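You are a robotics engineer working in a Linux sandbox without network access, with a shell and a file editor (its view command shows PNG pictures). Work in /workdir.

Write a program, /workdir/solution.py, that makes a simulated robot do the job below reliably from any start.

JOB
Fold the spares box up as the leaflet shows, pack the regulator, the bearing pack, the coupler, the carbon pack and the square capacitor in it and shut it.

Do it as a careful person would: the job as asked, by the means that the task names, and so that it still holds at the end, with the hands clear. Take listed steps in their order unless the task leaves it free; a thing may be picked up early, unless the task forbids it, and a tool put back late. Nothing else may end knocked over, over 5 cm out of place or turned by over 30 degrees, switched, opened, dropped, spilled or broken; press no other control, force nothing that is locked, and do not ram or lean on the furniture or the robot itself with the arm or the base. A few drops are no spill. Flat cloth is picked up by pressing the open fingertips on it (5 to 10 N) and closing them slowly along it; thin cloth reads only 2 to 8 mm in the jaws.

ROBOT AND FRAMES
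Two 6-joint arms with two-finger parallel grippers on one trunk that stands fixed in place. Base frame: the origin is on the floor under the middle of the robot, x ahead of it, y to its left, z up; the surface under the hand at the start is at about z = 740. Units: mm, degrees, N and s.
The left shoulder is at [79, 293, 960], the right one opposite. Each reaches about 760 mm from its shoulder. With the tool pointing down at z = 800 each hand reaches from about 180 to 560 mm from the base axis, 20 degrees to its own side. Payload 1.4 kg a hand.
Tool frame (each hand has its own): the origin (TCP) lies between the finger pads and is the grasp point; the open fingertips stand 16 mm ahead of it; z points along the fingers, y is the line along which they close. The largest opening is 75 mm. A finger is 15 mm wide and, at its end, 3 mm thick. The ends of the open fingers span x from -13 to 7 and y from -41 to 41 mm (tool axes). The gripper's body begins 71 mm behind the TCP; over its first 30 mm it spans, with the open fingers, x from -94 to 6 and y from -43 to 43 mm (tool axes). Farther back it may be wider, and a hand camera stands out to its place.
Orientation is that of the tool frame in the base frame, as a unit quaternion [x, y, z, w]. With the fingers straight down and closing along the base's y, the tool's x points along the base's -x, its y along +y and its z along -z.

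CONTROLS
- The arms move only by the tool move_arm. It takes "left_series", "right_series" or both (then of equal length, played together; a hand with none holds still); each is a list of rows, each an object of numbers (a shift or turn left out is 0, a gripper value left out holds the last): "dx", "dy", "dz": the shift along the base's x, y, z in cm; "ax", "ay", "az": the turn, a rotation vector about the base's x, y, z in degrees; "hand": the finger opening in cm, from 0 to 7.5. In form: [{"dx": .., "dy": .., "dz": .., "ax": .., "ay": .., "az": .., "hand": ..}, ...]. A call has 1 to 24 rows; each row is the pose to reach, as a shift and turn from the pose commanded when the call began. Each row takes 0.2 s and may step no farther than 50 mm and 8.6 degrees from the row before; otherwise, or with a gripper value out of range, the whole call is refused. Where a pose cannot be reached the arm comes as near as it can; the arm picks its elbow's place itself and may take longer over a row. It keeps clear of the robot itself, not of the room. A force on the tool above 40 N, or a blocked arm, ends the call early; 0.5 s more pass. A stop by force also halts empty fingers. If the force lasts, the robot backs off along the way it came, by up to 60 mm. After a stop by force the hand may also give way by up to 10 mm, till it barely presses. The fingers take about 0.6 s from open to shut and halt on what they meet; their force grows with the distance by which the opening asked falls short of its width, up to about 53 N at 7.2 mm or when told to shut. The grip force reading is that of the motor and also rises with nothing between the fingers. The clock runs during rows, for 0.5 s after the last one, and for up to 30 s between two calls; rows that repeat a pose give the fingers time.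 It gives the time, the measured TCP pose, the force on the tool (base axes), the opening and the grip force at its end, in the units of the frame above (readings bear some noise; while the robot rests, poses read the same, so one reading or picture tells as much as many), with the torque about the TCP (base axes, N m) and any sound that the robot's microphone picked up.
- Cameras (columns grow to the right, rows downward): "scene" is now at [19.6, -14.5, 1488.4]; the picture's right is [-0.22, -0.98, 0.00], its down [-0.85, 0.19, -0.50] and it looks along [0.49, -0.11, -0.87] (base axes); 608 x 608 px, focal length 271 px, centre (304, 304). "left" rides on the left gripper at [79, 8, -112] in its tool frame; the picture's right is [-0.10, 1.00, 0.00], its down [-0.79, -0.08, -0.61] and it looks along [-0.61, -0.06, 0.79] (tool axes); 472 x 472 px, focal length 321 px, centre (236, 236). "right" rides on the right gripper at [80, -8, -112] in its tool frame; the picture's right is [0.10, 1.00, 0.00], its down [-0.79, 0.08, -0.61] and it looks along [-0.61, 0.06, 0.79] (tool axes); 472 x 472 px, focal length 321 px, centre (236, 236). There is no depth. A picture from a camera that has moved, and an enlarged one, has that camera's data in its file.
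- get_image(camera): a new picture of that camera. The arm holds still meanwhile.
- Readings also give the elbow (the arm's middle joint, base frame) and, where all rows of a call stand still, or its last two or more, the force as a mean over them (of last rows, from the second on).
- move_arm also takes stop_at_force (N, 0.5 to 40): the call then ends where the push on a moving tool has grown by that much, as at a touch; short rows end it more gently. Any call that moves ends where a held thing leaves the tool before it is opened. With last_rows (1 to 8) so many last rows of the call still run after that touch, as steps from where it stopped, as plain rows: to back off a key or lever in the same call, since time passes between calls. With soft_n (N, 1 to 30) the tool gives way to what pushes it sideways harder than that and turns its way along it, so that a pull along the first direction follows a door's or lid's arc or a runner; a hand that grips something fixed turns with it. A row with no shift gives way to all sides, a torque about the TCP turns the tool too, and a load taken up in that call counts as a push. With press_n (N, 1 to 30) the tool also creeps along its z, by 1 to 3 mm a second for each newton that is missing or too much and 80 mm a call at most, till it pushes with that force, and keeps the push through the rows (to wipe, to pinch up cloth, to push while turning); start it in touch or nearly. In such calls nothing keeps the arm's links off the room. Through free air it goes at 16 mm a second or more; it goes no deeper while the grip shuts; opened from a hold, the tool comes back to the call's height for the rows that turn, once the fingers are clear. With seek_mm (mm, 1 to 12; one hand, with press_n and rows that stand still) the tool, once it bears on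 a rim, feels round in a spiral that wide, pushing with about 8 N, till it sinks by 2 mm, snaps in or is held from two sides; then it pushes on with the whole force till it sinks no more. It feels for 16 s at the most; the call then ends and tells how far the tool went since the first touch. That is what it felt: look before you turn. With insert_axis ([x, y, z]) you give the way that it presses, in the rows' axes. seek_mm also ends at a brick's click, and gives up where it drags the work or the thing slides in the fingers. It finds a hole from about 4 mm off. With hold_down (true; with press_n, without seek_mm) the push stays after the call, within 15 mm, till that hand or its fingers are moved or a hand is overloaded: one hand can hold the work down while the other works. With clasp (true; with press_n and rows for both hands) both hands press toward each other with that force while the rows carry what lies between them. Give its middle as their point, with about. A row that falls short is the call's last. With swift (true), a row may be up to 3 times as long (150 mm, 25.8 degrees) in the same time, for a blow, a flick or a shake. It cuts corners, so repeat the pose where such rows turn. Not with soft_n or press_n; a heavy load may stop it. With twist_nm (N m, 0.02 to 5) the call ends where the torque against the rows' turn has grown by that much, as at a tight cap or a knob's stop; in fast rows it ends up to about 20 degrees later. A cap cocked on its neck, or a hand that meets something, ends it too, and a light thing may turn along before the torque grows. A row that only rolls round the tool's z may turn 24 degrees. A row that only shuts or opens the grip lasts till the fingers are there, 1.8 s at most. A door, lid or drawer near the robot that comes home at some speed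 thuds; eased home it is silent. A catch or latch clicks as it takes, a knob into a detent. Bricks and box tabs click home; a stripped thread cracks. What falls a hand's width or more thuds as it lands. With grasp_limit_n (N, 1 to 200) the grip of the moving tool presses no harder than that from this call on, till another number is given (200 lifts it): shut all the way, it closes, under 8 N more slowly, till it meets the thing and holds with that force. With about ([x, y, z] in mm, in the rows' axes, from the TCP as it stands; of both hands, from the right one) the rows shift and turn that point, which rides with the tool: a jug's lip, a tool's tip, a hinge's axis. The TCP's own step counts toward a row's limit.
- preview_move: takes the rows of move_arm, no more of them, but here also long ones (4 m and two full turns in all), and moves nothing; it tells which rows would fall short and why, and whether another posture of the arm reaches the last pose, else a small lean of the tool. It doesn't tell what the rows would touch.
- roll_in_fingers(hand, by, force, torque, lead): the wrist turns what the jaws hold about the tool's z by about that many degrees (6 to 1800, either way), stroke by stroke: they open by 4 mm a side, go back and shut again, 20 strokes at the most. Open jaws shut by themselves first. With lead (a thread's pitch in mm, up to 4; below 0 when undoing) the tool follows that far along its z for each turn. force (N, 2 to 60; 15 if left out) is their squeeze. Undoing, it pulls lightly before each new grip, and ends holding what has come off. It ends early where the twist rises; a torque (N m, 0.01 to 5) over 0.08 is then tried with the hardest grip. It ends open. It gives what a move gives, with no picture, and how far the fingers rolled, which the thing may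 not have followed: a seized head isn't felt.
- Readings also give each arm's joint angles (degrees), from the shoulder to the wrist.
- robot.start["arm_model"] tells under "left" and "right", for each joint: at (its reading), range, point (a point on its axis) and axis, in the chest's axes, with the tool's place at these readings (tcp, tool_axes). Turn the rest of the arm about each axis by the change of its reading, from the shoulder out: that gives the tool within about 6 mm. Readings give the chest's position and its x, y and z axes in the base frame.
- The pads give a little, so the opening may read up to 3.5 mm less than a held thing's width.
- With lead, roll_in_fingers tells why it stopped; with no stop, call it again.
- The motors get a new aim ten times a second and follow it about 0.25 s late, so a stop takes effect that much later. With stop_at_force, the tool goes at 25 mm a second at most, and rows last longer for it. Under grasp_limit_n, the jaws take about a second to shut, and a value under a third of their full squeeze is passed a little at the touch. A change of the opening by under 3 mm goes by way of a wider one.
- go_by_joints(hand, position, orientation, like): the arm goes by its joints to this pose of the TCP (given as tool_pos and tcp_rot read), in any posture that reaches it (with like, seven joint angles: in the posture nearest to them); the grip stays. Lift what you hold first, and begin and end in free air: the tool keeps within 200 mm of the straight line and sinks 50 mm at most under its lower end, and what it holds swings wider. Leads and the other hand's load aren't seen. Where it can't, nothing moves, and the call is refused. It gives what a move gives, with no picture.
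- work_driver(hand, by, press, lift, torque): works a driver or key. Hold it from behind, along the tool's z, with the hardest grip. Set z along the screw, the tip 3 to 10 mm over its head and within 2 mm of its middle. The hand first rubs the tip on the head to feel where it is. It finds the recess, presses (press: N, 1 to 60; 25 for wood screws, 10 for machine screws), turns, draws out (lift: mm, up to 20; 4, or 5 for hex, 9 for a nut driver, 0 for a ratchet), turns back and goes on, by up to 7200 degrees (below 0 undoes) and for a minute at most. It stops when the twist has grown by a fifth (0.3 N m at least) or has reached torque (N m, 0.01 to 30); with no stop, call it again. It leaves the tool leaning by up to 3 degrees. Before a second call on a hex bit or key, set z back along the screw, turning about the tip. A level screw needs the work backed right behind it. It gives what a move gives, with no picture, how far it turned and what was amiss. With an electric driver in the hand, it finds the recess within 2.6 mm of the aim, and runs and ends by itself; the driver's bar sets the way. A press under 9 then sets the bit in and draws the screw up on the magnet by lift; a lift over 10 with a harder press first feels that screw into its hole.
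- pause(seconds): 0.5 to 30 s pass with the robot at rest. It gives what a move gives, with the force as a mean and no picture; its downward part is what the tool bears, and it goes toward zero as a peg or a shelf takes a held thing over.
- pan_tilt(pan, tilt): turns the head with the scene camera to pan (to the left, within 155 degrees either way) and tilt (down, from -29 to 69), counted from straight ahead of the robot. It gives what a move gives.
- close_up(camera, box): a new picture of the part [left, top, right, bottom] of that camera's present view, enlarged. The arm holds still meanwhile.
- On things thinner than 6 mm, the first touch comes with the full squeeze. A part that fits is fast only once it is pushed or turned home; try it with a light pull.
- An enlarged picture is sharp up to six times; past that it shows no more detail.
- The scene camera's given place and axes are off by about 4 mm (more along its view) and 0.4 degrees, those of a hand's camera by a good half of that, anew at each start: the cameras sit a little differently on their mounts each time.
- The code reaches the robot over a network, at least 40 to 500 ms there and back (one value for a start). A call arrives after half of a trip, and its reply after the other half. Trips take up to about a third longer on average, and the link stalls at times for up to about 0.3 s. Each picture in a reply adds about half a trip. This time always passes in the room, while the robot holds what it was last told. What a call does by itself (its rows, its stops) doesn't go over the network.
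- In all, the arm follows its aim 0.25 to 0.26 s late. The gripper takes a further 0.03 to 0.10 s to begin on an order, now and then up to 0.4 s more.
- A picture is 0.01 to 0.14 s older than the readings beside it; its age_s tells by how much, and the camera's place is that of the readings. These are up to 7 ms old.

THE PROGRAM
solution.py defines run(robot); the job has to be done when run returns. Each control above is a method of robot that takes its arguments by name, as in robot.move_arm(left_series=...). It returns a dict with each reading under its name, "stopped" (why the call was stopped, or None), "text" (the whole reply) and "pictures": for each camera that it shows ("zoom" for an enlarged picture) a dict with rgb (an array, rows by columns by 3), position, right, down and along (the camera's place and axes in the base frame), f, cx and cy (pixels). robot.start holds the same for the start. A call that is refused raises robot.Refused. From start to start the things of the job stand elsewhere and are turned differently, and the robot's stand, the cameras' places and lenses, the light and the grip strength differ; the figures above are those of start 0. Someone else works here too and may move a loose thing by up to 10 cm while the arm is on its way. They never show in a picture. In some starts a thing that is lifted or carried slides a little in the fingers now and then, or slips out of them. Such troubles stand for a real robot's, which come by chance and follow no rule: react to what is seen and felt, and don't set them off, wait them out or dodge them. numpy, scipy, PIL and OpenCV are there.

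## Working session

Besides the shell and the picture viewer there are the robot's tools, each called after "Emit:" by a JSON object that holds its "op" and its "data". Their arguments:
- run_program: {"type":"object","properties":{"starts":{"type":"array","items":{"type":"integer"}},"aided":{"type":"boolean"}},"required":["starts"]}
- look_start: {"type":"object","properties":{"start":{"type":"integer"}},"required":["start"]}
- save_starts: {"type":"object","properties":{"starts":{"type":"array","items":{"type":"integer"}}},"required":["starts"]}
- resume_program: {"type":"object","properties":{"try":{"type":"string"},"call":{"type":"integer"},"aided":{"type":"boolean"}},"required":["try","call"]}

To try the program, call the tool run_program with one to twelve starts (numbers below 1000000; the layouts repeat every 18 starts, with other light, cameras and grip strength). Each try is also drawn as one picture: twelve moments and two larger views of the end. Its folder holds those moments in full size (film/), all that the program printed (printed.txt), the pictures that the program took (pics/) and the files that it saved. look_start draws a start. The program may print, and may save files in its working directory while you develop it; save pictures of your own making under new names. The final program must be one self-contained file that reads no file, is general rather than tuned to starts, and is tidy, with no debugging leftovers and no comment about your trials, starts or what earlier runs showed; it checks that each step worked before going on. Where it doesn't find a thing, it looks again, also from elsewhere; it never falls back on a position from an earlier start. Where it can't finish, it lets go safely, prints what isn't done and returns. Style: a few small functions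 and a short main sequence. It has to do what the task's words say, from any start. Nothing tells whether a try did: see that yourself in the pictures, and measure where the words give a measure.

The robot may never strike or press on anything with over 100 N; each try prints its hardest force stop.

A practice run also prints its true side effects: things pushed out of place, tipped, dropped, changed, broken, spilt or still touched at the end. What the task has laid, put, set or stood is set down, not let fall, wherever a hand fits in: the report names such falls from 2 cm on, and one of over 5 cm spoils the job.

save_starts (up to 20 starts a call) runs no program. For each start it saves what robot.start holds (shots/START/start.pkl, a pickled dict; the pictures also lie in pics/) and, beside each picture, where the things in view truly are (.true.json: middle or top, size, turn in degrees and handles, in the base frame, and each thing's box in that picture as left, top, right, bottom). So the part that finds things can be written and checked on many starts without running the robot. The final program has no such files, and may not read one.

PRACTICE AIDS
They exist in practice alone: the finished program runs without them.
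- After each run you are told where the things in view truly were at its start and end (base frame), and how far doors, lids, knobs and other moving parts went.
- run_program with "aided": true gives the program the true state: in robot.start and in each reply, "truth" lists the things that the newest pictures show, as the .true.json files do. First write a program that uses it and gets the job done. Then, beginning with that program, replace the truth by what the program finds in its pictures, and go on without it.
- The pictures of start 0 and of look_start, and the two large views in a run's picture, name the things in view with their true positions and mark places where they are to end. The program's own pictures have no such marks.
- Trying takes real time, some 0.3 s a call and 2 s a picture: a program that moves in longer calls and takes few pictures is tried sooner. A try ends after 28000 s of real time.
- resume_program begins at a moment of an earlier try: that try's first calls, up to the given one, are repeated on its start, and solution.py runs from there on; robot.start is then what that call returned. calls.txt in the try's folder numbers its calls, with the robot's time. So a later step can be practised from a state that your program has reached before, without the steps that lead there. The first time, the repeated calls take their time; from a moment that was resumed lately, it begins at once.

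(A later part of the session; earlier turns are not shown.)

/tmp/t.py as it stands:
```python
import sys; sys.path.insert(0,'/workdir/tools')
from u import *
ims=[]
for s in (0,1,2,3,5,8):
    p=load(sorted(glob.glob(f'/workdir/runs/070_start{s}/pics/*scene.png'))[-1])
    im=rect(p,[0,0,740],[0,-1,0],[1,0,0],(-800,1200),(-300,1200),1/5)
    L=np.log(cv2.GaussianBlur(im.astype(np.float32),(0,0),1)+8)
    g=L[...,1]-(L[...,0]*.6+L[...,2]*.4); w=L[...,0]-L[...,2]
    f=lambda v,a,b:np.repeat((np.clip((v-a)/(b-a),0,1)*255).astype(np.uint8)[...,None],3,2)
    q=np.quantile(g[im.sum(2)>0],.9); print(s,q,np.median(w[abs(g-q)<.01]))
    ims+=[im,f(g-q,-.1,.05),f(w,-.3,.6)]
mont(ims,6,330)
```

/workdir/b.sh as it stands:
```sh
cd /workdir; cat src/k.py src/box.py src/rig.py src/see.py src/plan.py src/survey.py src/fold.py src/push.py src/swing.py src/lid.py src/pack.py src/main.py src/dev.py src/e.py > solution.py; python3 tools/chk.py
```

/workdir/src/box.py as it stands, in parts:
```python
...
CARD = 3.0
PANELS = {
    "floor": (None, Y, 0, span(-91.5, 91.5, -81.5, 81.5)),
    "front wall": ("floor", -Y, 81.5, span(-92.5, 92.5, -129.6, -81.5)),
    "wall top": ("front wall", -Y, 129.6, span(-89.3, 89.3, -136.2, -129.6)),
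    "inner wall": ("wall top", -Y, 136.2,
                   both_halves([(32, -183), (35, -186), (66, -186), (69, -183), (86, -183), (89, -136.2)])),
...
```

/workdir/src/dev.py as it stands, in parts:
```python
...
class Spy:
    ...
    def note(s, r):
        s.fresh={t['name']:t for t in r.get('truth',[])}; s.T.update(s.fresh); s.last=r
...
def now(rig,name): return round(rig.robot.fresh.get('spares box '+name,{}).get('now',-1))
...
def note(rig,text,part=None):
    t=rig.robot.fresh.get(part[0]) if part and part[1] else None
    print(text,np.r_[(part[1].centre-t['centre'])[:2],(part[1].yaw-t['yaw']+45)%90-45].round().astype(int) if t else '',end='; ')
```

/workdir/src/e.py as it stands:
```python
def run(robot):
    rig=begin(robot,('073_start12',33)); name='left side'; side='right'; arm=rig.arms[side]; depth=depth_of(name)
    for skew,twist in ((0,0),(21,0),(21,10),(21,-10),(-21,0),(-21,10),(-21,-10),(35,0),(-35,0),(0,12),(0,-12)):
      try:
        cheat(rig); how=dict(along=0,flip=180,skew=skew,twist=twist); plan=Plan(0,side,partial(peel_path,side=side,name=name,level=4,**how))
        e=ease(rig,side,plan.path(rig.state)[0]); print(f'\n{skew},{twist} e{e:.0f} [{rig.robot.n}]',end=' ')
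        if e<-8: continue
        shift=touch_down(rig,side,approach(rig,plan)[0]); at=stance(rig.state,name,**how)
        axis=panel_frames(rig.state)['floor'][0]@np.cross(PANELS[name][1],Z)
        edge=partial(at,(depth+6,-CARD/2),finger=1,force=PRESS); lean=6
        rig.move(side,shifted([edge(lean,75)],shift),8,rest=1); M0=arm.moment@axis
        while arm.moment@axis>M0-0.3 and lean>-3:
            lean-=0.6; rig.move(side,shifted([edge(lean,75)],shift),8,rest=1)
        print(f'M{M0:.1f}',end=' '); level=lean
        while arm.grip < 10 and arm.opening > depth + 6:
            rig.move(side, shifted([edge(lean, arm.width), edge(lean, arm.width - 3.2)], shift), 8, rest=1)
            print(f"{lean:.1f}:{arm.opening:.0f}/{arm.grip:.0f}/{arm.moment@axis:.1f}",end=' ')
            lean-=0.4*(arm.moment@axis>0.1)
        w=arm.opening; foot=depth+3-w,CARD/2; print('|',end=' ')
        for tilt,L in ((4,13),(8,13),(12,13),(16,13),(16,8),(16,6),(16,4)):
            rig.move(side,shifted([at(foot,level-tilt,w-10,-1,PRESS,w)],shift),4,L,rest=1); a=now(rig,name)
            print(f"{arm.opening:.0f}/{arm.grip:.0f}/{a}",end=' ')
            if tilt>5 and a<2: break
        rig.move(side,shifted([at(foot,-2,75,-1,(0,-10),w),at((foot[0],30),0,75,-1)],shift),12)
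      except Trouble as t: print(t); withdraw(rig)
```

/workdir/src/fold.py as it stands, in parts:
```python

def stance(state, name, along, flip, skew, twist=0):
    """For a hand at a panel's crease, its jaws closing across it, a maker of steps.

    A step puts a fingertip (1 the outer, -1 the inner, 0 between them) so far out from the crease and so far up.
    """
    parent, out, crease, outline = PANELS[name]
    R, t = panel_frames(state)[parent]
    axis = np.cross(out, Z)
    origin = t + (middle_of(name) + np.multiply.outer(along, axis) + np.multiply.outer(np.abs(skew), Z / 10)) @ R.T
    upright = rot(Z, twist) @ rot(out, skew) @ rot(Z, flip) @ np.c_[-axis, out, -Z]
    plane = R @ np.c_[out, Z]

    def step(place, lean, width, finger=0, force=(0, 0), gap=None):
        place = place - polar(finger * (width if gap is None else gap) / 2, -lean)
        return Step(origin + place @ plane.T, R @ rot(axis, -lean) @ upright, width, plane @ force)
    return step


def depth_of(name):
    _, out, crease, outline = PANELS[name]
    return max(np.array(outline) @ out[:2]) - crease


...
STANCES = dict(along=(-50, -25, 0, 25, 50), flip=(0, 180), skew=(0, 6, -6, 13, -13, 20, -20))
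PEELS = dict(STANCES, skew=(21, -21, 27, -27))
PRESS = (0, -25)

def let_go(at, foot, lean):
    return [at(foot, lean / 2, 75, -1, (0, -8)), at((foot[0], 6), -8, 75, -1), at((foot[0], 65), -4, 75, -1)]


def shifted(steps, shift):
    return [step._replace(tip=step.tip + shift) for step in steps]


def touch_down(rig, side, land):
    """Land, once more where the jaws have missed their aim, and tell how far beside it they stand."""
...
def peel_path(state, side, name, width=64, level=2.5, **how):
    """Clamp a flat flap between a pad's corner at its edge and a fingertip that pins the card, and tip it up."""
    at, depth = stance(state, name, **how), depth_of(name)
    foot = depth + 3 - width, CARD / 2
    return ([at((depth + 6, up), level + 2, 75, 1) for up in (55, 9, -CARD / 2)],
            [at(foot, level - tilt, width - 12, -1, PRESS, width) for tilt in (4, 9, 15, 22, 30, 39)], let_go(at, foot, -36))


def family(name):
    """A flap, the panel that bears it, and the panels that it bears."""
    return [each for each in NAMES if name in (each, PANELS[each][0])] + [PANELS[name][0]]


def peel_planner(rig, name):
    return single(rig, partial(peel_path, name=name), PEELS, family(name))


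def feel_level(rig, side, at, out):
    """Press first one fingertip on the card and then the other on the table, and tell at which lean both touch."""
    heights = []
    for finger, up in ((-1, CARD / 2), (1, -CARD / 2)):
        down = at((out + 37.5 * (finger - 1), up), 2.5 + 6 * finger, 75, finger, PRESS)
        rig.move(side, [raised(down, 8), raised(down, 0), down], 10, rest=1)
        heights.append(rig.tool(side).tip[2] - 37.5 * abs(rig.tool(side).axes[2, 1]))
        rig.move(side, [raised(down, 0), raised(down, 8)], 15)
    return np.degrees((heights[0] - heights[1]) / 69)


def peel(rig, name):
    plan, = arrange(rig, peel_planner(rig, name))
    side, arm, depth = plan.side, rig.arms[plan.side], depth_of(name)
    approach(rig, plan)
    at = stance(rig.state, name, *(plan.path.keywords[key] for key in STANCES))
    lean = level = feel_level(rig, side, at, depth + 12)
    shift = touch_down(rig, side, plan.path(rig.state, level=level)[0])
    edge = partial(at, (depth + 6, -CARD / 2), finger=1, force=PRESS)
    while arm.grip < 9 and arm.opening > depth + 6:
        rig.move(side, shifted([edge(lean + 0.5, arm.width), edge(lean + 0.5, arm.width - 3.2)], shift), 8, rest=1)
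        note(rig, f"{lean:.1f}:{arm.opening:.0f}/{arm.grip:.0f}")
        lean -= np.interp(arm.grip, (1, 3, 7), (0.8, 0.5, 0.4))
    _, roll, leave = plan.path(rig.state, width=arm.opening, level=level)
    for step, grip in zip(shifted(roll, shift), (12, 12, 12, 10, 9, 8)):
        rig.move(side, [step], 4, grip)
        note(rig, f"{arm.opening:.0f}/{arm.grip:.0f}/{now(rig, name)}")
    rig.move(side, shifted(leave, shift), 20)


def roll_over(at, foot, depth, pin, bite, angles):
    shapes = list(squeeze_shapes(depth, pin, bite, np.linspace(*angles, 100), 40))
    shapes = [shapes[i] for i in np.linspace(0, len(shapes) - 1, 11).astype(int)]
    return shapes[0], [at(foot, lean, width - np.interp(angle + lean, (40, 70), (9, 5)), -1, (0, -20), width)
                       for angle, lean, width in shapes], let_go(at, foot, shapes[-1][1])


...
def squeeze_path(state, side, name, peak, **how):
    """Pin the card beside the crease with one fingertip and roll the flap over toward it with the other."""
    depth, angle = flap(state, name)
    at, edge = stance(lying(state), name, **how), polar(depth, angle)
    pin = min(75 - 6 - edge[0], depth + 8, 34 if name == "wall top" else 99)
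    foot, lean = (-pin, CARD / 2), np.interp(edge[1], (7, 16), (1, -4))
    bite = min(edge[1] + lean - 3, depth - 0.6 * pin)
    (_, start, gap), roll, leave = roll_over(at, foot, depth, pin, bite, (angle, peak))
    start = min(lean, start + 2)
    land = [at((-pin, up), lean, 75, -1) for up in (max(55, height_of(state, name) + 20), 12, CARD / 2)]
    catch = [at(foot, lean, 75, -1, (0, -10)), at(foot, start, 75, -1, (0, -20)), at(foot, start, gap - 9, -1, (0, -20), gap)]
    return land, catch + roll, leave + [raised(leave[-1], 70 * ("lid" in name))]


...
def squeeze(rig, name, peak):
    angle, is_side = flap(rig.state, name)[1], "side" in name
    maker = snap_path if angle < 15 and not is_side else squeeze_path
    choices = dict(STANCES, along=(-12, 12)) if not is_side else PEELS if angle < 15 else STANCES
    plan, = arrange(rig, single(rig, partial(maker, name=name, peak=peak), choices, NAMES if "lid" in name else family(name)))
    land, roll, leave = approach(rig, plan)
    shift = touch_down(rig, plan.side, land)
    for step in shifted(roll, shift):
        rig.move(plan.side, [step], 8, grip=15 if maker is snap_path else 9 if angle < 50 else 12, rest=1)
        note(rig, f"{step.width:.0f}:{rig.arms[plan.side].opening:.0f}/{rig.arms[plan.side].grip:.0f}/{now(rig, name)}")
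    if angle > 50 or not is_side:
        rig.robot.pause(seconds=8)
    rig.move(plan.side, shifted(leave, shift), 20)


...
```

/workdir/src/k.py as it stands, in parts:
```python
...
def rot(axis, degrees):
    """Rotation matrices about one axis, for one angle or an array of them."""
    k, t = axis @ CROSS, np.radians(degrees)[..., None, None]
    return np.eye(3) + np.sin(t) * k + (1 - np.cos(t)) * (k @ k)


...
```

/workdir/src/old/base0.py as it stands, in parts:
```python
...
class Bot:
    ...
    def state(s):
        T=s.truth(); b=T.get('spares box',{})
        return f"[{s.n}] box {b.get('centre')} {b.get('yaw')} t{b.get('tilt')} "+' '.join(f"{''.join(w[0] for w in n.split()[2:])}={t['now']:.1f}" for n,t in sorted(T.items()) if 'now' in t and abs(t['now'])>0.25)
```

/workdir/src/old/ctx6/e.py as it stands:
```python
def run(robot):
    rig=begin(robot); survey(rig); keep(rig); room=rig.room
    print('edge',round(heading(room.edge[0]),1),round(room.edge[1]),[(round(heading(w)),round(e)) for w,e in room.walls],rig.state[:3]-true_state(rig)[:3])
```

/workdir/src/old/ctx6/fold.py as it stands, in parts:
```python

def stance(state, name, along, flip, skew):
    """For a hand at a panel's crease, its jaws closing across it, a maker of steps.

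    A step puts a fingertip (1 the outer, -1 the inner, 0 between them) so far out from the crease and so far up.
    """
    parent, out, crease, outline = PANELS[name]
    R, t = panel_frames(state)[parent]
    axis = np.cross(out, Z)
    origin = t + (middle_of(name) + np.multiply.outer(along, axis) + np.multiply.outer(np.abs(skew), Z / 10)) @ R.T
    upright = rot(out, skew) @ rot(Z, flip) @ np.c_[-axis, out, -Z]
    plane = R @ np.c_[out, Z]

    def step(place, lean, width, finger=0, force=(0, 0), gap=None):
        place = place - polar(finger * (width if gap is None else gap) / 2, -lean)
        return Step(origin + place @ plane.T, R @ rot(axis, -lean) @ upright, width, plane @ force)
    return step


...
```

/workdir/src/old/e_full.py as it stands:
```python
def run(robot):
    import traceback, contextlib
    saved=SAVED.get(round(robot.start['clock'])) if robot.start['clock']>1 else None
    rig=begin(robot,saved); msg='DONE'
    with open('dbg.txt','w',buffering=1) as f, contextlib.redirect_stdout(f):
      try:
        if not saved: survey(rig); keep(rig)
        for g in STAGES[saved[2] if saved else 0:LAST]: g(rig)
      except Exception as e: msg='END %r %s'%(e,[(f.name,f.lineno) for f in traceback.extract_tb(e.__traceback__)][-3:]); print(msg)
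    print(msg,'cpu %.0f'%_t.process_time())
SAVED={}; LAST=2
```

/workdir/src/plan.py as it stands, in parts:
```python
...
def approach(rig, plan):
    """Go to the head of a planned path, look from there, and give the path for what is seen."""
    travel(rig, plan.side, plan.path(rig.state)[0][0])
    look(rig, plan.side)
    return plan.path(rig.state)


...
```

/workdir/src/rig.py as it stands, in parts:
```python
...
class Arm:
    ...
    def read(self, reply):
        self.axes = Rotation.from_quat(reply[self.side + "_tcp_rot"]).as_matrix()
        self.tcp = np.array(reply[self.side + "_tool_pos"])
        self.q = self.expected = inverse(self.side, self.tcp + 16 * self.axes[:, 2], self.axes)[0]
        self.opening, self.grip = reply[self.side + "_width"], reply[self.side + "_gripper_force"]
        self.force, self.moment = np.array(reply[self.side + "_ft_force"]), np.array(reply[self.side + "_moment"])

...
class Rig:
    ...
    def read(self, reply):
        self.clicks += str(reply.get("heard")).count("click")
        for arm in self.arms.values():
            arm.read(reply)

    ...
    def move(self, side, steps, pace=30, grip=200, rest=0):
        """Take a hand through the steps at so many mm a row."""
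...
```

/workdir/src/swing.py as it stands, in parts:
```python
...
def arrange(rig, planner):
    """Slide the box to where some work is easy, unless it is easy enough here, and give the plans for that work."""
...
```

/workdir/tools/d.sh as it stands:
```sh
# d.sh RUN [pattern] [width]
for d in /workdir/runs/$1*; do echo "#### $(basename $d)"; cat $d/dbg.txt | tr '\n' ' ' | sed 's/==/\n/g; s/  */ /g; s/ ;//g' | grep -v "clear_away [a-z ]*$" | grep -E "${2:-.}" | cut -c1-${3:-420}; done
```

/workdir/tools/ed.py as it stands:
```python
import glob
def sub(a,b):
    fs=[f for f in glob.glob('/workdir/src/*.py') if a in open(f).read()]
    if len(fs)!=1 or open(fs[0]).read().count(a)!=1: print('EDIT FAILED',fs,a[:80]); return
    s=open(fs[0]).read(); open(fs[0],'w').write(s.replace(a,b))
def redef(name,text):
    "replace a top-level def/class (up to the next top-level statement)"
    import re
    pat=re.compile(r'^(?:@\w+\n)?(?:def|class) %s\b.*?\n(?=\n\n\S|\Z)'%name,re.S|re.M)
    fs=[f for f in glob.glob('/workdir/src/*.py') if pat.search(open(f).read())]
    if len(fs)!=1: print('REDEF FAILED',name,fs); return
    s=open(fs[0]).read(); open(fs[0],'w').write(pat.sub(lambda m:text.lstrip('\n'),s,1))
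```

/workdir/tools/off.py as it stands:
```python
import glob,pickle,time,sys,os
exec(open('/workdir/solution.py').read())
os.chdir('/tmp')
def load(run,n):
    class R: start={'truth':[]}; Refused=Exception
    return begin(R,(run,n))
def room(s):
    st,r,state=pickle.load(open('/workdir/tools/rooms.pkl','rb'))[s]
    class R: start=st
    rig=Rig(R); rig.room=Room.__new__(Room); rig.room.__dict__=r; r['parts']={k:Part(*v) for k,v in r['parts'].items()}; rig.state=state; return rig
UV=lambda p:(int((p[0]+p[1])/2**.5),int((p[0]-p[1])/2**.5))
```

```bash
cd /workdir; python3 tools/t.py 074 47 54 right ls; echo; python3 tools/t.py 074 71 79 right ls; echo;  python3 tools/t.py 074 178 183 right ls
```

```text
47 out[49.2 -2.8] in[-21.9  -0.1] lean2.2/1.8 sk1/-0 w71 g0 F[  6  -3 -27] M1.0 dp[-1  0 -1] a=0.0
48 out[49.7 -2.9] in[-19.6  -0.2] lean2.2/1.4 sk1/-0 w69 g3 F[  7  -2 -27] M0.6 dp[-3  0 -1] a=0.1
49 out[49.5 -2.7] in[-18.3  -0.3] lean2.1/1.0 sk0/-0 w68 g14 F[  5  -2 -27] M-0.1 dp[-4  0 -1] a=0.3
50 out[45.9 -0.1] in[-21.7  -0.5] lean-0.3/-2.2 sk-2/0 w68 g12 F[ -9   4 -22] M-0.9 dp[-3 -1 -3] a=4.2
51 out[45.1  4.4] in[-22.   -0.3] lean-4.0/-6.2 sk-2/0 w67 g10 F[ -8   3 -21] M-1.0 dp[-3 -1 -3] a=9.5
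52 out[43.9  9.2] in[-22.3  -0.2] lean-8.0/-10.2 sk-2/0 w67 g16 F[ -9   3 -22] M-1.0 dp[-4 -1 -3] a=15.5
53 out[42.5 13.5] in[-22.1   0. ] lean-11.8/-14.2 sk-2/0 w66 g13 F[ -9   4 -21] M-0.9 dp[-4 -1 -3] a=21.1
54 out[38.9 12.7] in[-17.1   0.8] lean-12.0/-14.2 sk-1/0 w57 g0 F[  2  -5 -24] M-0.5 dp[-4 -3 -3] a=4.1

71 out[46.4 -1.9] in[-19.5   1.4] lean2.9/1.6 sk-20/-21 w66 g3 F[  5  -2 -25] M0.4 dp[-4  3 -2] a=3.8
72 out[45.7 -2. ] in[-17.4   1.1] lean2.8/1.2 sk-20/-21 w63 g7 F[  5  -2 -24] M0.1 dp[-5  3 -2] a=4.2
73 out[45.7 -1.9] in[-14.    1.1] lean2.7/1.2 sk-20/-21 w60 g4 F[  4  -1 -24] M0.2 dp[-5  3 -2] a=4.2
74 out[45.2 -1.6] in[-11.9   1. ] lean2.4/0.8 sk-20/-21 w57 g8 F[  2   0 -24] M-0.4 dp[-6  3 -1] a=4.7
75 out[46.1 -1.3] in[-7.2  1.1] lean2.4/0.8 sk-20/-21 w53 g5 F[  4  -1 -25] M-0.3 dp[-6  3 -1] a=5.1
76 out[42.6  0.6] in[-10.2   0.8] lean0.2/-1.6 sk-22/-21 w53 g9 F[ -8   3 -17] M-0.6 dp[-6  2 -4] a=8.3
77 out[41.9  4.7] in[-10.8   1.2] lean-3.9/-5.6 sk-21/-21 w53 g9 F[ -6   3 -16] M-0.6 dp[-6  2 -3] a=13.1
78 out[41.9  9.1] in[-9.9  1.9] lean-7.9/-9.6 sk-21/-21 w52 g8 F[ -8   3 -14] M-0.6 dp[-6  1 -3] a=17.6
79 out[41.3 12.5] in[-6.2  2.2] lean-12.3/-13.6 sk-22/-21 w49 g7 F[ -6   2 -13] M-0.5 dp[-4  1 -3] a=21.6

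178 out[50.  -1.3] in[-15.1   1.8] lean2.6/1.6 sk1/-0 w66 g6 F[  5  -4 -28] M0.3 dp[-2  1  1] a=9.1
179 out[49.8 -1. ] in[-13.5   1.8] lean2.5/1.2 sk1/-0 w64 g13 F[  4  -2 -29] M-0.0 dp[-3  1  1] a=9.2
180 out[46.4  3.1] in[-16.6   2.4] lean-0.4/-1.6 sk-1/0 w64 g10 F[ -7   5 -22] M-0.8 dp[-2  0  0] a=14.4
181 out[45.   6.5] in[-17.3   2.1] lean-3.8/-5.6 sk-1/0 w64 g11 F[ -8   4 -22] M-0.9 dp[-3  0  0] a=18.9
182 out[43.9 10.6] in[-17.5   2. ] lean-7.7/-9.6 sk-2/0 w63 g10 F[ -7   3 -21] M-0.8 dp[-3  0 -1] a=24.0
183 out[42.4 14.6] in[-17.5   2. ] lean-11.6/-13.6 sk-1/0 w62 g10 F[ -7   3 -20] M-0.8 dp[-4  1 -1] a=29.2
```

```bash
cd /workdir
cp src/old/e_full.py src/e.py; python3 - <<'E'
exec(open('/workdir/tools/ed.py').read())
sub("def stance(state, name, along, flip, skew, twist=0):","def stance(state, name, along, flip, skew):")
sub("upright = rot(Z, twist) @ rot(out, skew) @","upright = rot(out, skew) @")
sub("PEELS = dict(STANCES, skew=(21, -21, 27, -27))\n","")
sub("PEELS, family(name))","STANCES, family(name))")
sub("choices = dict(STANCES, along=(-12, 12)) if not is_side else PEELS if angle < 15 else STANCES","choices = STANCES if is_side else dict(STANCES, along=(-12, 12))")
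redef('peel_path','''
def peel_path(state, side, name, width=66, level=2, **how):
    """Clamp a flat flap between one fingertip at its edge and one that pins the card, and tip it up."""
    at, depth = stance(state, name, **how), depth_of(name)
    foot = depth + 3 - width, CARD / 2
    return ([at((depth + 5, up), 6, 75, 1) for up in (55, 9, -CARD / 2)],
            [at(foot, level - tilt, width - 7 - tilt / 4, -1, PRESS, width) for tilt in (4, 9, 15, 22, 29, 36, 42)],
            let_go(at, foot, -40))
''')
redef('feel_level','''
def roll_flap(rig, side, steps, name):
    """Roll the jaws over the pinning fingertip. It presses as hard as the arm may, and they grip as hard as it holds."""
    arm, more = rig.arms[side], 1
    for step in steps:
        rig.move(side, [step._replace(force=more * step.force)], 6, grip=17 - 14 * abs(step.axes[2, 1]), rest=1)
        if step.force[2] < -20:
            more = np.clip(more + (28 - np.linalg.norm(arm.force)) / 60, 0.6, 1.3)
        note(rig, f"{step.width:.0f}:{arm.opening:.0f}/{arm.grip:.0f}/N{-arm.force[2]:.0f}/{now(rig, name)}".replace("N-", "N"))
''')
redef('peel','''
def peel(rig, name):
    """Rock the jaws level until both fingertips bear, close them on the flap's edge, and tip it up."""
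    plan, = arrange(rig, peel_planner(rig, name))
    side, arm, depth, lean, moments = plan.side, rig.arms[plan.side], depth_of(name), 6, []
    shift = touch_down(rig, side, approach(rig, plan)[0])
    at = stance(rig.state, name, *(plan.path.keywords[key] for key in STANCES))
    edge = partial(at, (depth + 5, -CARD / 2), finger=1, force=PRESS)
    while arm.grip < 11 and arm.opening > depth + 10 and lean > -5:
        shifted_over = max(moments) - moments[-1] if moments else 0
        closer = arm.width - 3.2 * (shifted_over > 0.3 or arm.width < 75)
        rig.move(side, shifted([edge(lean, arm.width), edge(lean, closer)], shift), 8, rest=1)
        moments.append(arm.moment @ rot(Z, rig.state[2]) @ np.cross(PANELS[name][1], Z))
        if arm.width < 75: note(rig, f"{lean:.1f}:{arm.opening:.0f}/{arm.grip:.0f}/{max(moments) - moments[-1]:.1f}")
        lean -= np.interp(max(moments) - moments[-1], (0.3, 1.2), (0.7, 0.2))
    _, roll, leave = plan.path(rig.state, width=arm.opening, level=lean + 1.5)
    roll_flap(rig, side, shifted(roll, shift), name)
    rig.move(side, shifted(leave, shift), 20)
''')
sub("-1, (0, -20), width)\n","-1, PRESS, width)\n")
sub("np.interp(angle + lean, (40, 70), (9, 5))","np.interp(angle, (60, 135), (14, 5))")
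sub("at(foot, start, 75, -1, (0, -20)), at(foot, start, gap - 9, -1, (0, -20), gap)]","at(foot, start, 75, -1, PRESS), at(foot, start, roll[0].width, -1, PRESS, gap)]")
sub('''    for step in shifted(roll, shift):
        rig.move(plan.side, [step], 8, grip=15 if maker is snap_path else 9 if angle < 50 else 12, rest=1)
        note(rig, f"{step.width:.0f}:{rig.arms[plan.side].opening:.0f}/{rig.arms[plan.side].grip:.0f}/{now(rig, name)}")
''','''    roll_flap(rig, plan.side, shifted(roll, shift), name)
''')
sub("np.linspace(0, len(shapes) - 1, 11)","np.linspace(0, len(shapes) - 1, 9)")
E
sh b.sh
```

```text
(no output)
```

Emit:
{"op": "run_program", "data": {"starts": [12,0], "aided": true}}

```text
start 12: the program ran to its end; ended at 228 s after 131 calls; force stops 1, the hardest at 40 N; side effects: none; picture: runs/075_start12/film.png
truly, at the start (base frame, mm): spares box middle [421.0, -156.0, 741.0], turned 153.0 degrees; regulator middle [669.0, -109.0, 756.0], turned -48.0 degrees; spares box inside top [420.0, -157.0, 743.0], turned 153.0 degrees; bearing pack middle [592.0, 174.0, 749.0], turned 11.0 degrees; coupler middle [712.0, -67.0, 750.0], turned 134.0 degrees; carbon pack middle [556.0, 54.0, 750.0], turned 9.0 degrees; square capacitor middle [629.0, 18.0, 757.0], turned -178.0 degrees; spares box back wall middle [373.0, -250.0, 741.0], turned to -0.0 degrees (shut 90.0, open 0.0); spares box left back ear middle [476.0, -302.0, 741.0], turned to 0.0 degrees (shut 90.0, open 0.0); spares box lid middle [327.0, -339.0, 741.0], turned to 0.0 degrees (shut 90.0, open 0.0); spares box right back ear middle [270.0, -197.0, 741.0], turned to 0.0 degrees (shut 90.0, open 0.0); spares box left side middle [524.0, -209.0, 741.0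], turned to 0.0 degrees (shut 90.0, open 0.0); spares box right side middle [318.0, -103.0, 741.0], turned to 0.0 degrees (shut 90.0, open 0.0); spares box left lid wing middle [419.0, -390.0, 741.0], turned to 0.0 degrees (shut 90.0, open 0.0); spares box right lid wing middle [232.0, -294.0, 741.0], turned to 0.0 degrees (shut 90.0, open 0.0); spares box front wall middle [469.0, -62.0, 741.0], turned to -0.0 degrees (shut 90.0, open 0.0)
truly, at the end (base frame, mm): spares box middle [402.0, -146.0, 741.0], turned 153.0 degrees; regulator middle [669.0, -109.0, 756.0], turned -48.0 degrees; spares box inside top [401.0, -148.0, 743.0], turned 153.0 degrees; bearing pack middle [592.0, 174.0, 749.0], turned 11.0 degrees; coupler middle [712.0, -67.0, 750.0], turned 134.0 degrees; carbon pack middle [559.0, 101.0, 750.0], turned -8.0 degrees; square capacitor middle [629.0, 18.0, 757.0], turned -178.0 degrees; spares box lid flap middle [265.0, -416.0, 741.0], turned to 0.0 degrees (shut 90.0, open 0.0); yellow pole coil middle [207.0, -580.0, 755.0], turned -140.0 degrees; spares box lid middle [309.0, -330.0, 742.0], turned to -0.1 degrees (shut 90.0, open 0.0); blue pole coil middle [152.0, -635.0, 755.0], turned -129.0 degrees; spares box right lid wing middle [213.0, -285.0, 742.0], turned to 0.1 degrees (shut 90.0, open 0.0); red pole coil middle [270.0, -643.0, 755.0], turned -144.0 degrees; spares box left lid wing middle [401.0, -380.0, 742.0], turned to 0.0 degrees (shut 90.0, open 0.0); red pole coil middle [214.0, -698.0, 755.0], turned -127.0 degrees; spares box right back ear middle [259.0, -192.0, 760.0], turned to 0.3 degrees (shut 90.0, open 0.0)
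truly, parts that move: spares box back wall turns from 90 (shut) to 0 (open) degrees: -0 at the start, -0 to 0.2 on the way, 0.1 at the end; spares box left back ear turns from 90 (shut) to 0 (open) degrees: 0 at the start, 0 to 0 on the way, 0 at the end; spares box lid turns from 90 (shut) to 0 (open) degrees: 0 at the start, -0.1 to 0 on the way, -0.1 at the end; spares box right back ear turns from 90 (shut) to 0 (open) degrees: 0 at the start, 0 to 0.4 on the way, 0.3 at the end; spares box left side turns from 90 (shut) to 0 (open) degrees: 0 at the start, 0 to 0.1 on the way, 0.1 at the end; spares box right side turns from 90 (shut) to 0 (open) degrees: 0 at the start, 0 to 95.7 on the way, 49.6 at the end; spares box left lid wing turns from 90 (shut) to 0 (open) degrees: 0 at the start, 0 to 0 on the way, 0 at the end; spares box right lid wing turns from 90 (shut) to 0 (open) degrees: 0 at the start, 0 to 0.1 on the way, 0.1 at the end
END Trouble('the right side does not stay folded') [('run', 1722), ('fold_sides', 1603), ('fold', 1562)] cpu 13

start 0: the program ran to its end; ended at 359 s after 227 calls; force stops 1, the hardest at 40 N; side effects: none; picture: runs/075_start0/film.png
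truly, at the start (base frame, mm): spares box middle [326.0, -203.0, 741.0], turned 116.0 degrees; regulator middle [687.0, -154.0, 756.0], turned 138.0 degrees; spares box inside top [325.0, -204.0, 743.0], turned 116.0 degrees; bearing pack middle [620.0, 15.0, 749.0], turned 155.0 degrees; coupler middle [550.0, 172.0, 750.0], turned -149.0 degrees; carbon pack middle [649.0, 89.0, 750.0], turned 154.0 degrees; square capacitor middle [391.0, 28.0, 757.0], turned -9.0 degrees; spares box front wall middle [421.0, -156.0, 741.0], turned to -0.0 degrees (shut 90.0, open 0.0); spares box left side middle [378.0, -306.0, 741.0], turned to 0.0 degrees (shut 90.0, open 0.0); spares box wall top middle [445.0, -143.0, 741.0], turned to -0.0 degrees (shut 90.0, open 0.0); spares box left front ear middle [474.0, -258.0, 741.0], turned to -0.0 degrees (shut 90.0, open 0.0); spares box back wall middle [231.0, -250.0, 741.0], turned to -0.0 degrees (shut 90.0, open 0.0); spares box inner wall middle [469.0, -131.0, 741.0], turned to 0.0 degrees (shut 90.0, open 0.0); spares box right side middle [275.0, -99.0, 741.0], turned to 0.0 degrees (shut 90.0, open 0.0); spares box left back ear middle [283.0, -353.0, 741.0], turned to 0.0 degrees (shut 90.0, open 0.0); spares box right front ear middle [371.0, -52.0, 741.0], turned to -0.0 degrees (shut 90.0, open 0.0)
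truly, at the end (base frame, mm): spares box middle [322.0, -193.0, 741.0], turned 117.0 degrees; regulator middle [687.0, -154.0, 756.0], turned 138.0 degrees; spares box inside top [320.0, -194.0, 743.0], turned 117.0 degrees; bearing pack middle [620.0, 15.0, 749.0], turned 155.0 degrees; coupler middle [550.0, 172.0, 750.0], turned -149.0 degrees; carbon pack middle [649.0, 89.0, 750.0], turned 154.0 degrees; square capacitor middle [479.0, 142.0, 757.0], turned -6.0 degrees; spares box left back ear middle [271.0, -327.0, 765.0], turned to -6.2 degrees (shut 90.0, open 0.0); spares box left lid wing middle [182.0, -381.0, 742.0], turned to 0.0 degrees (shut 90.0, open 0.0); yellow pole coil middle [137.0, -580.0, 755.0], turned -140.0 degrees; red pole coil middle [199.0, -643.0, 755.0], turned -144.0 degrees; spares box lid middle [137.0, -286.0, 742.0], turned to -0.0 degrees (shut 90.0, open 0.0); spares box left side middle [364.0, -277.0, 766.0], turned to 84.2 degrees (shut 90.0, open 0.0); blue pole coil middle [81.0, -635.0, 755.0], turned -129.0 degrees; spares box back wall middle [227.0, -240.0, 742.0], turned to 0.0 degrees (shut 90.0, open 0.0); red pole coil middle [144.0, -698.0, 755.0], turned -127.0 degrees
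truly, parts that move: spares box front wall turns from 90 (shut) to 0 (open) degrees: -0 at the start, -0 to 0.7 on the way, 0.2 at the end; spares box left side turns from 90 (shut) to 0 (open) degrees: 0 at the start, 0 to 143.5 on the way, 84.2 at the end; spares box wall top turns from 90 (shut) to 0 (open) degrees: -0 at the start, -0.1 to -0 on the way, -0.1 at the end; spares box left front ear turns from 90 (shut) to 0 (open) degrees: -0 at the start, -20.6 to -0 on the way, -6.3 at the end; spares box back wall turns from 90 (shut) to 0 (open) degrees: -0 at the start, -0 to 0.2 on the way, 0 at the end; spares box inner wall turns from 90 (shut) to 0 (open) degrees: 0 at the start, 0 to 0 on the way, -0 at the end; spares box right side turns from 90 (shut) to 0 (open) degrees: 0 at the start, 0 to 95.7 on the way, 50.4 at the end; spares box left back ear turns from 90 (shut) to 0 (open) degrees: 0 at the start, -20.6 to 0.1 on the way, -6.2 at the end
END Trouble('the right side does not stay folded') [('run', 1722), ('fold_sides', 1603), ('fold', 1562)] cpu 14
```

```bash
cd /workdir; sh tools/d.sh 075 "peel|squeeze"
```

```text
#### 075_start0
 [33] peel left side plan r20 al=0 fl=180 sk=0 2.6:71/0/0.3 1.9:70/6/0.8 1.5:67/8/1.0 1.2:65/14/1.2 57:65/14/N20/3 56:64/12/N24/9 54:64/15/N26/17 52:63/10/N26/26 51:62/7/N29/36 49:60/8/N31/45 48:58/6/N30/54 [56] RESULT box [327, -204, 116] ls=24 
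 [56] squeeze left side plan r20 pe=146 al=0 fl=180 sk=0 75:75/0/N12/24 75:75/0/N22/24 56:69/15/N19/24 56:69/14/N24/24 56:68/12/N28/28 54:67/12/N28/36 53:66/12/N28/41 51:63/10/N27/49 49:61/8/N30/57 48:58/7/N31/63 46:53/8/N30/69 45:50/7/N29/73 [75] RESULT box [326, -202, 117] ls=37 
 [75] squeeze left side plan r20 pe=146 al=0 fl=180 sk=0 75:74/0/N9/37 75:74/0/N21/37 left side: the right arm was stopped: stopped in row 2 (right hand): the force on the tool passed its limit at 40 N (the readings are from after the stop); the commanded pose is now the measured one [84] RESULT box [325, -200, 117] 
 [84] squeeze left side plan r20 pe=146 al=0 fl=180 sk=0 75:75/0/N10/38 75:74/0/N23/38 57:64/2/N21/49 57:59/3/N22/55 56:57/0/N28/60 53:54/0/N29/69 51:50/0/N27/78 48:50/0/N28/82 46:46/0/N33/91 43:42/0/N31/99 40:38/0/N30/107 36:34/0/N30/115 [103] RESULT box [325, -200, 117] ls=58 
 [103] squeeze left side plan r20 pe=146 al=0 fl=180 sk=0 75:74/0/N11/58 75:74/0/N24/59 63:64/0/N22/72 63:63/0/N25/75 60:59/0/N26/83 56:55/0/N30/92 50:49/0/N32/103 45:44/0/N30/112 39:38/0/N30/121 31:31/0/N28/135 27:28/3/N28/138 22:22/6/N20/142 [123] RESULT box [325, -200, 117] lbe=-6 ls=85 
 [123] peel right side plan r19 al=50 fl=0 sk=0 2.0:74/0/0.6 1.5:70/7/0.9 1.2:67/9/1.0 0.8:64/9/1.3 0.6:61/10/1.3 0.4:58/9/1.3 50:57/16/N22/2 48:57/14/N24/8 47:57/12/N26/14 45:56/8/N28/23 43:55/8/N29/32 42:54/8/N29/41 40:52/6/N28/48 [149] RESULT box [327, -208, 115] 
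 [149] peel right side plan r19 al=50 fl=0 sk=0 2.7:72/3/0.5 2.1:69/5/0.8 1.6:66/7/0.8 1.2:64/9/1.1 0.9:61/9/1.2 0.7:57/9/1.3 49:57/14/N22/20 48:56/11/N23/26 47:56/13/N27/34 45:54/10/N29/43 43:53/9/N29/53 41:51/6/N30/61 40:49/5/N28/70 [174] RESULT box [326, -206, 116] 
 [174] peel right side plan r19 al=50 fl=0 sk=0 1.9:72/5/0.8 1.5:69/5/1.0 1.2:66/5/1.0 0.9:63/5/1.1 0.6:60/7/1.0 0.3:57/8/1.0 49:51/2/N22/48 48:49/0/N24/54 46:49/0/N25/60 44:45/0/N29/71 43:45/0/N29/77 41:41/0/N29/88 39:41/0/N30/93 [200] RESULT box [324, -200, 116] 
 [200] peel right side plan r19 al=50 fl=0 sk=0 2.0:73/6/1.0 1.7:70/6/1.1 1.4:67/5/1.0 1.1:63/6/1.1 0.9:60/6/1.0 0.6:57/5/1.0 49:49/1/N21/53 47:49/0/N24/57 46:49/0/N26/64 44:45/0/N28/74 42:45/0/N30/81 41:41/0/N30/91 39:41/0/N30/96 [227] RESULT box [322, -193, 117] END Trouble('the right side does not stay folded') [('run', 1722), ('fold_sides', 1603), ('fold', 1562)] 
#### 075_start12
 [33] peel right side plan r20 al=0 fl=0 sk=0 3.5:72/0/0.2 2.8:69/5/0.7 2.3:68/16/1.1 60:68/15/N25/2 59:68/13/N27/9 57:67/9/N27/18 56:58/0/N27/7 54:56/0/N26/7 52:52/0/N27/7 51:52/0/N27/7 [56] RESULT box [417, -153, 153] 
 [56] peel right side plan r20 al=0 fl=0 sk=0 2.6:72/4/0.9 2.2:70/6/0.7 1.8:68/15/1.5 60:68/14/N26/9 59:68/11/N28/16 57:67/13/N27/26 56:65/11/N27/36 54:63/10/N28/46 52:60/6/N27/56 51:57/5/N26/65 [81] RESULT box [414, -152, 153] 
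 [81] peel right side plan r20 al=0 fl=0 sk=0 2.5:72/1/0.5 1.9:70/3/1.0 1.6:67/6/1.1 1.4:64/7/1.1 1.1:60/6/1.2 0.9:57/5/0.8 49:50/3/N25/51 47:49/0/N26/56 46:49/0/N27/62 44:45/0/N27/75 42:44/0/N29/81 41:41/0/N27/91 39:40/0/N28/96 [109] RESULT box [407, -148, 153] 
 [109] peel right side plan r20 al=0 fl=0 sk=0 2.2:72/2/0.5 1.6:70/4/1.0 1.3:67/4/1.3 1.1:63/3/0.8 0.7:60/4/1.3 0.5:57/6/1.2 right side: the right arm was stopped: stopped in row 2 (right hand): the force on the tool passed its limit at 40 N (the readings are from after the stop); the commanded pose is now the measured one [131] RESULT box [402, -146, 153] END Trouble('the right side does not stay folded') [('run', 1
```

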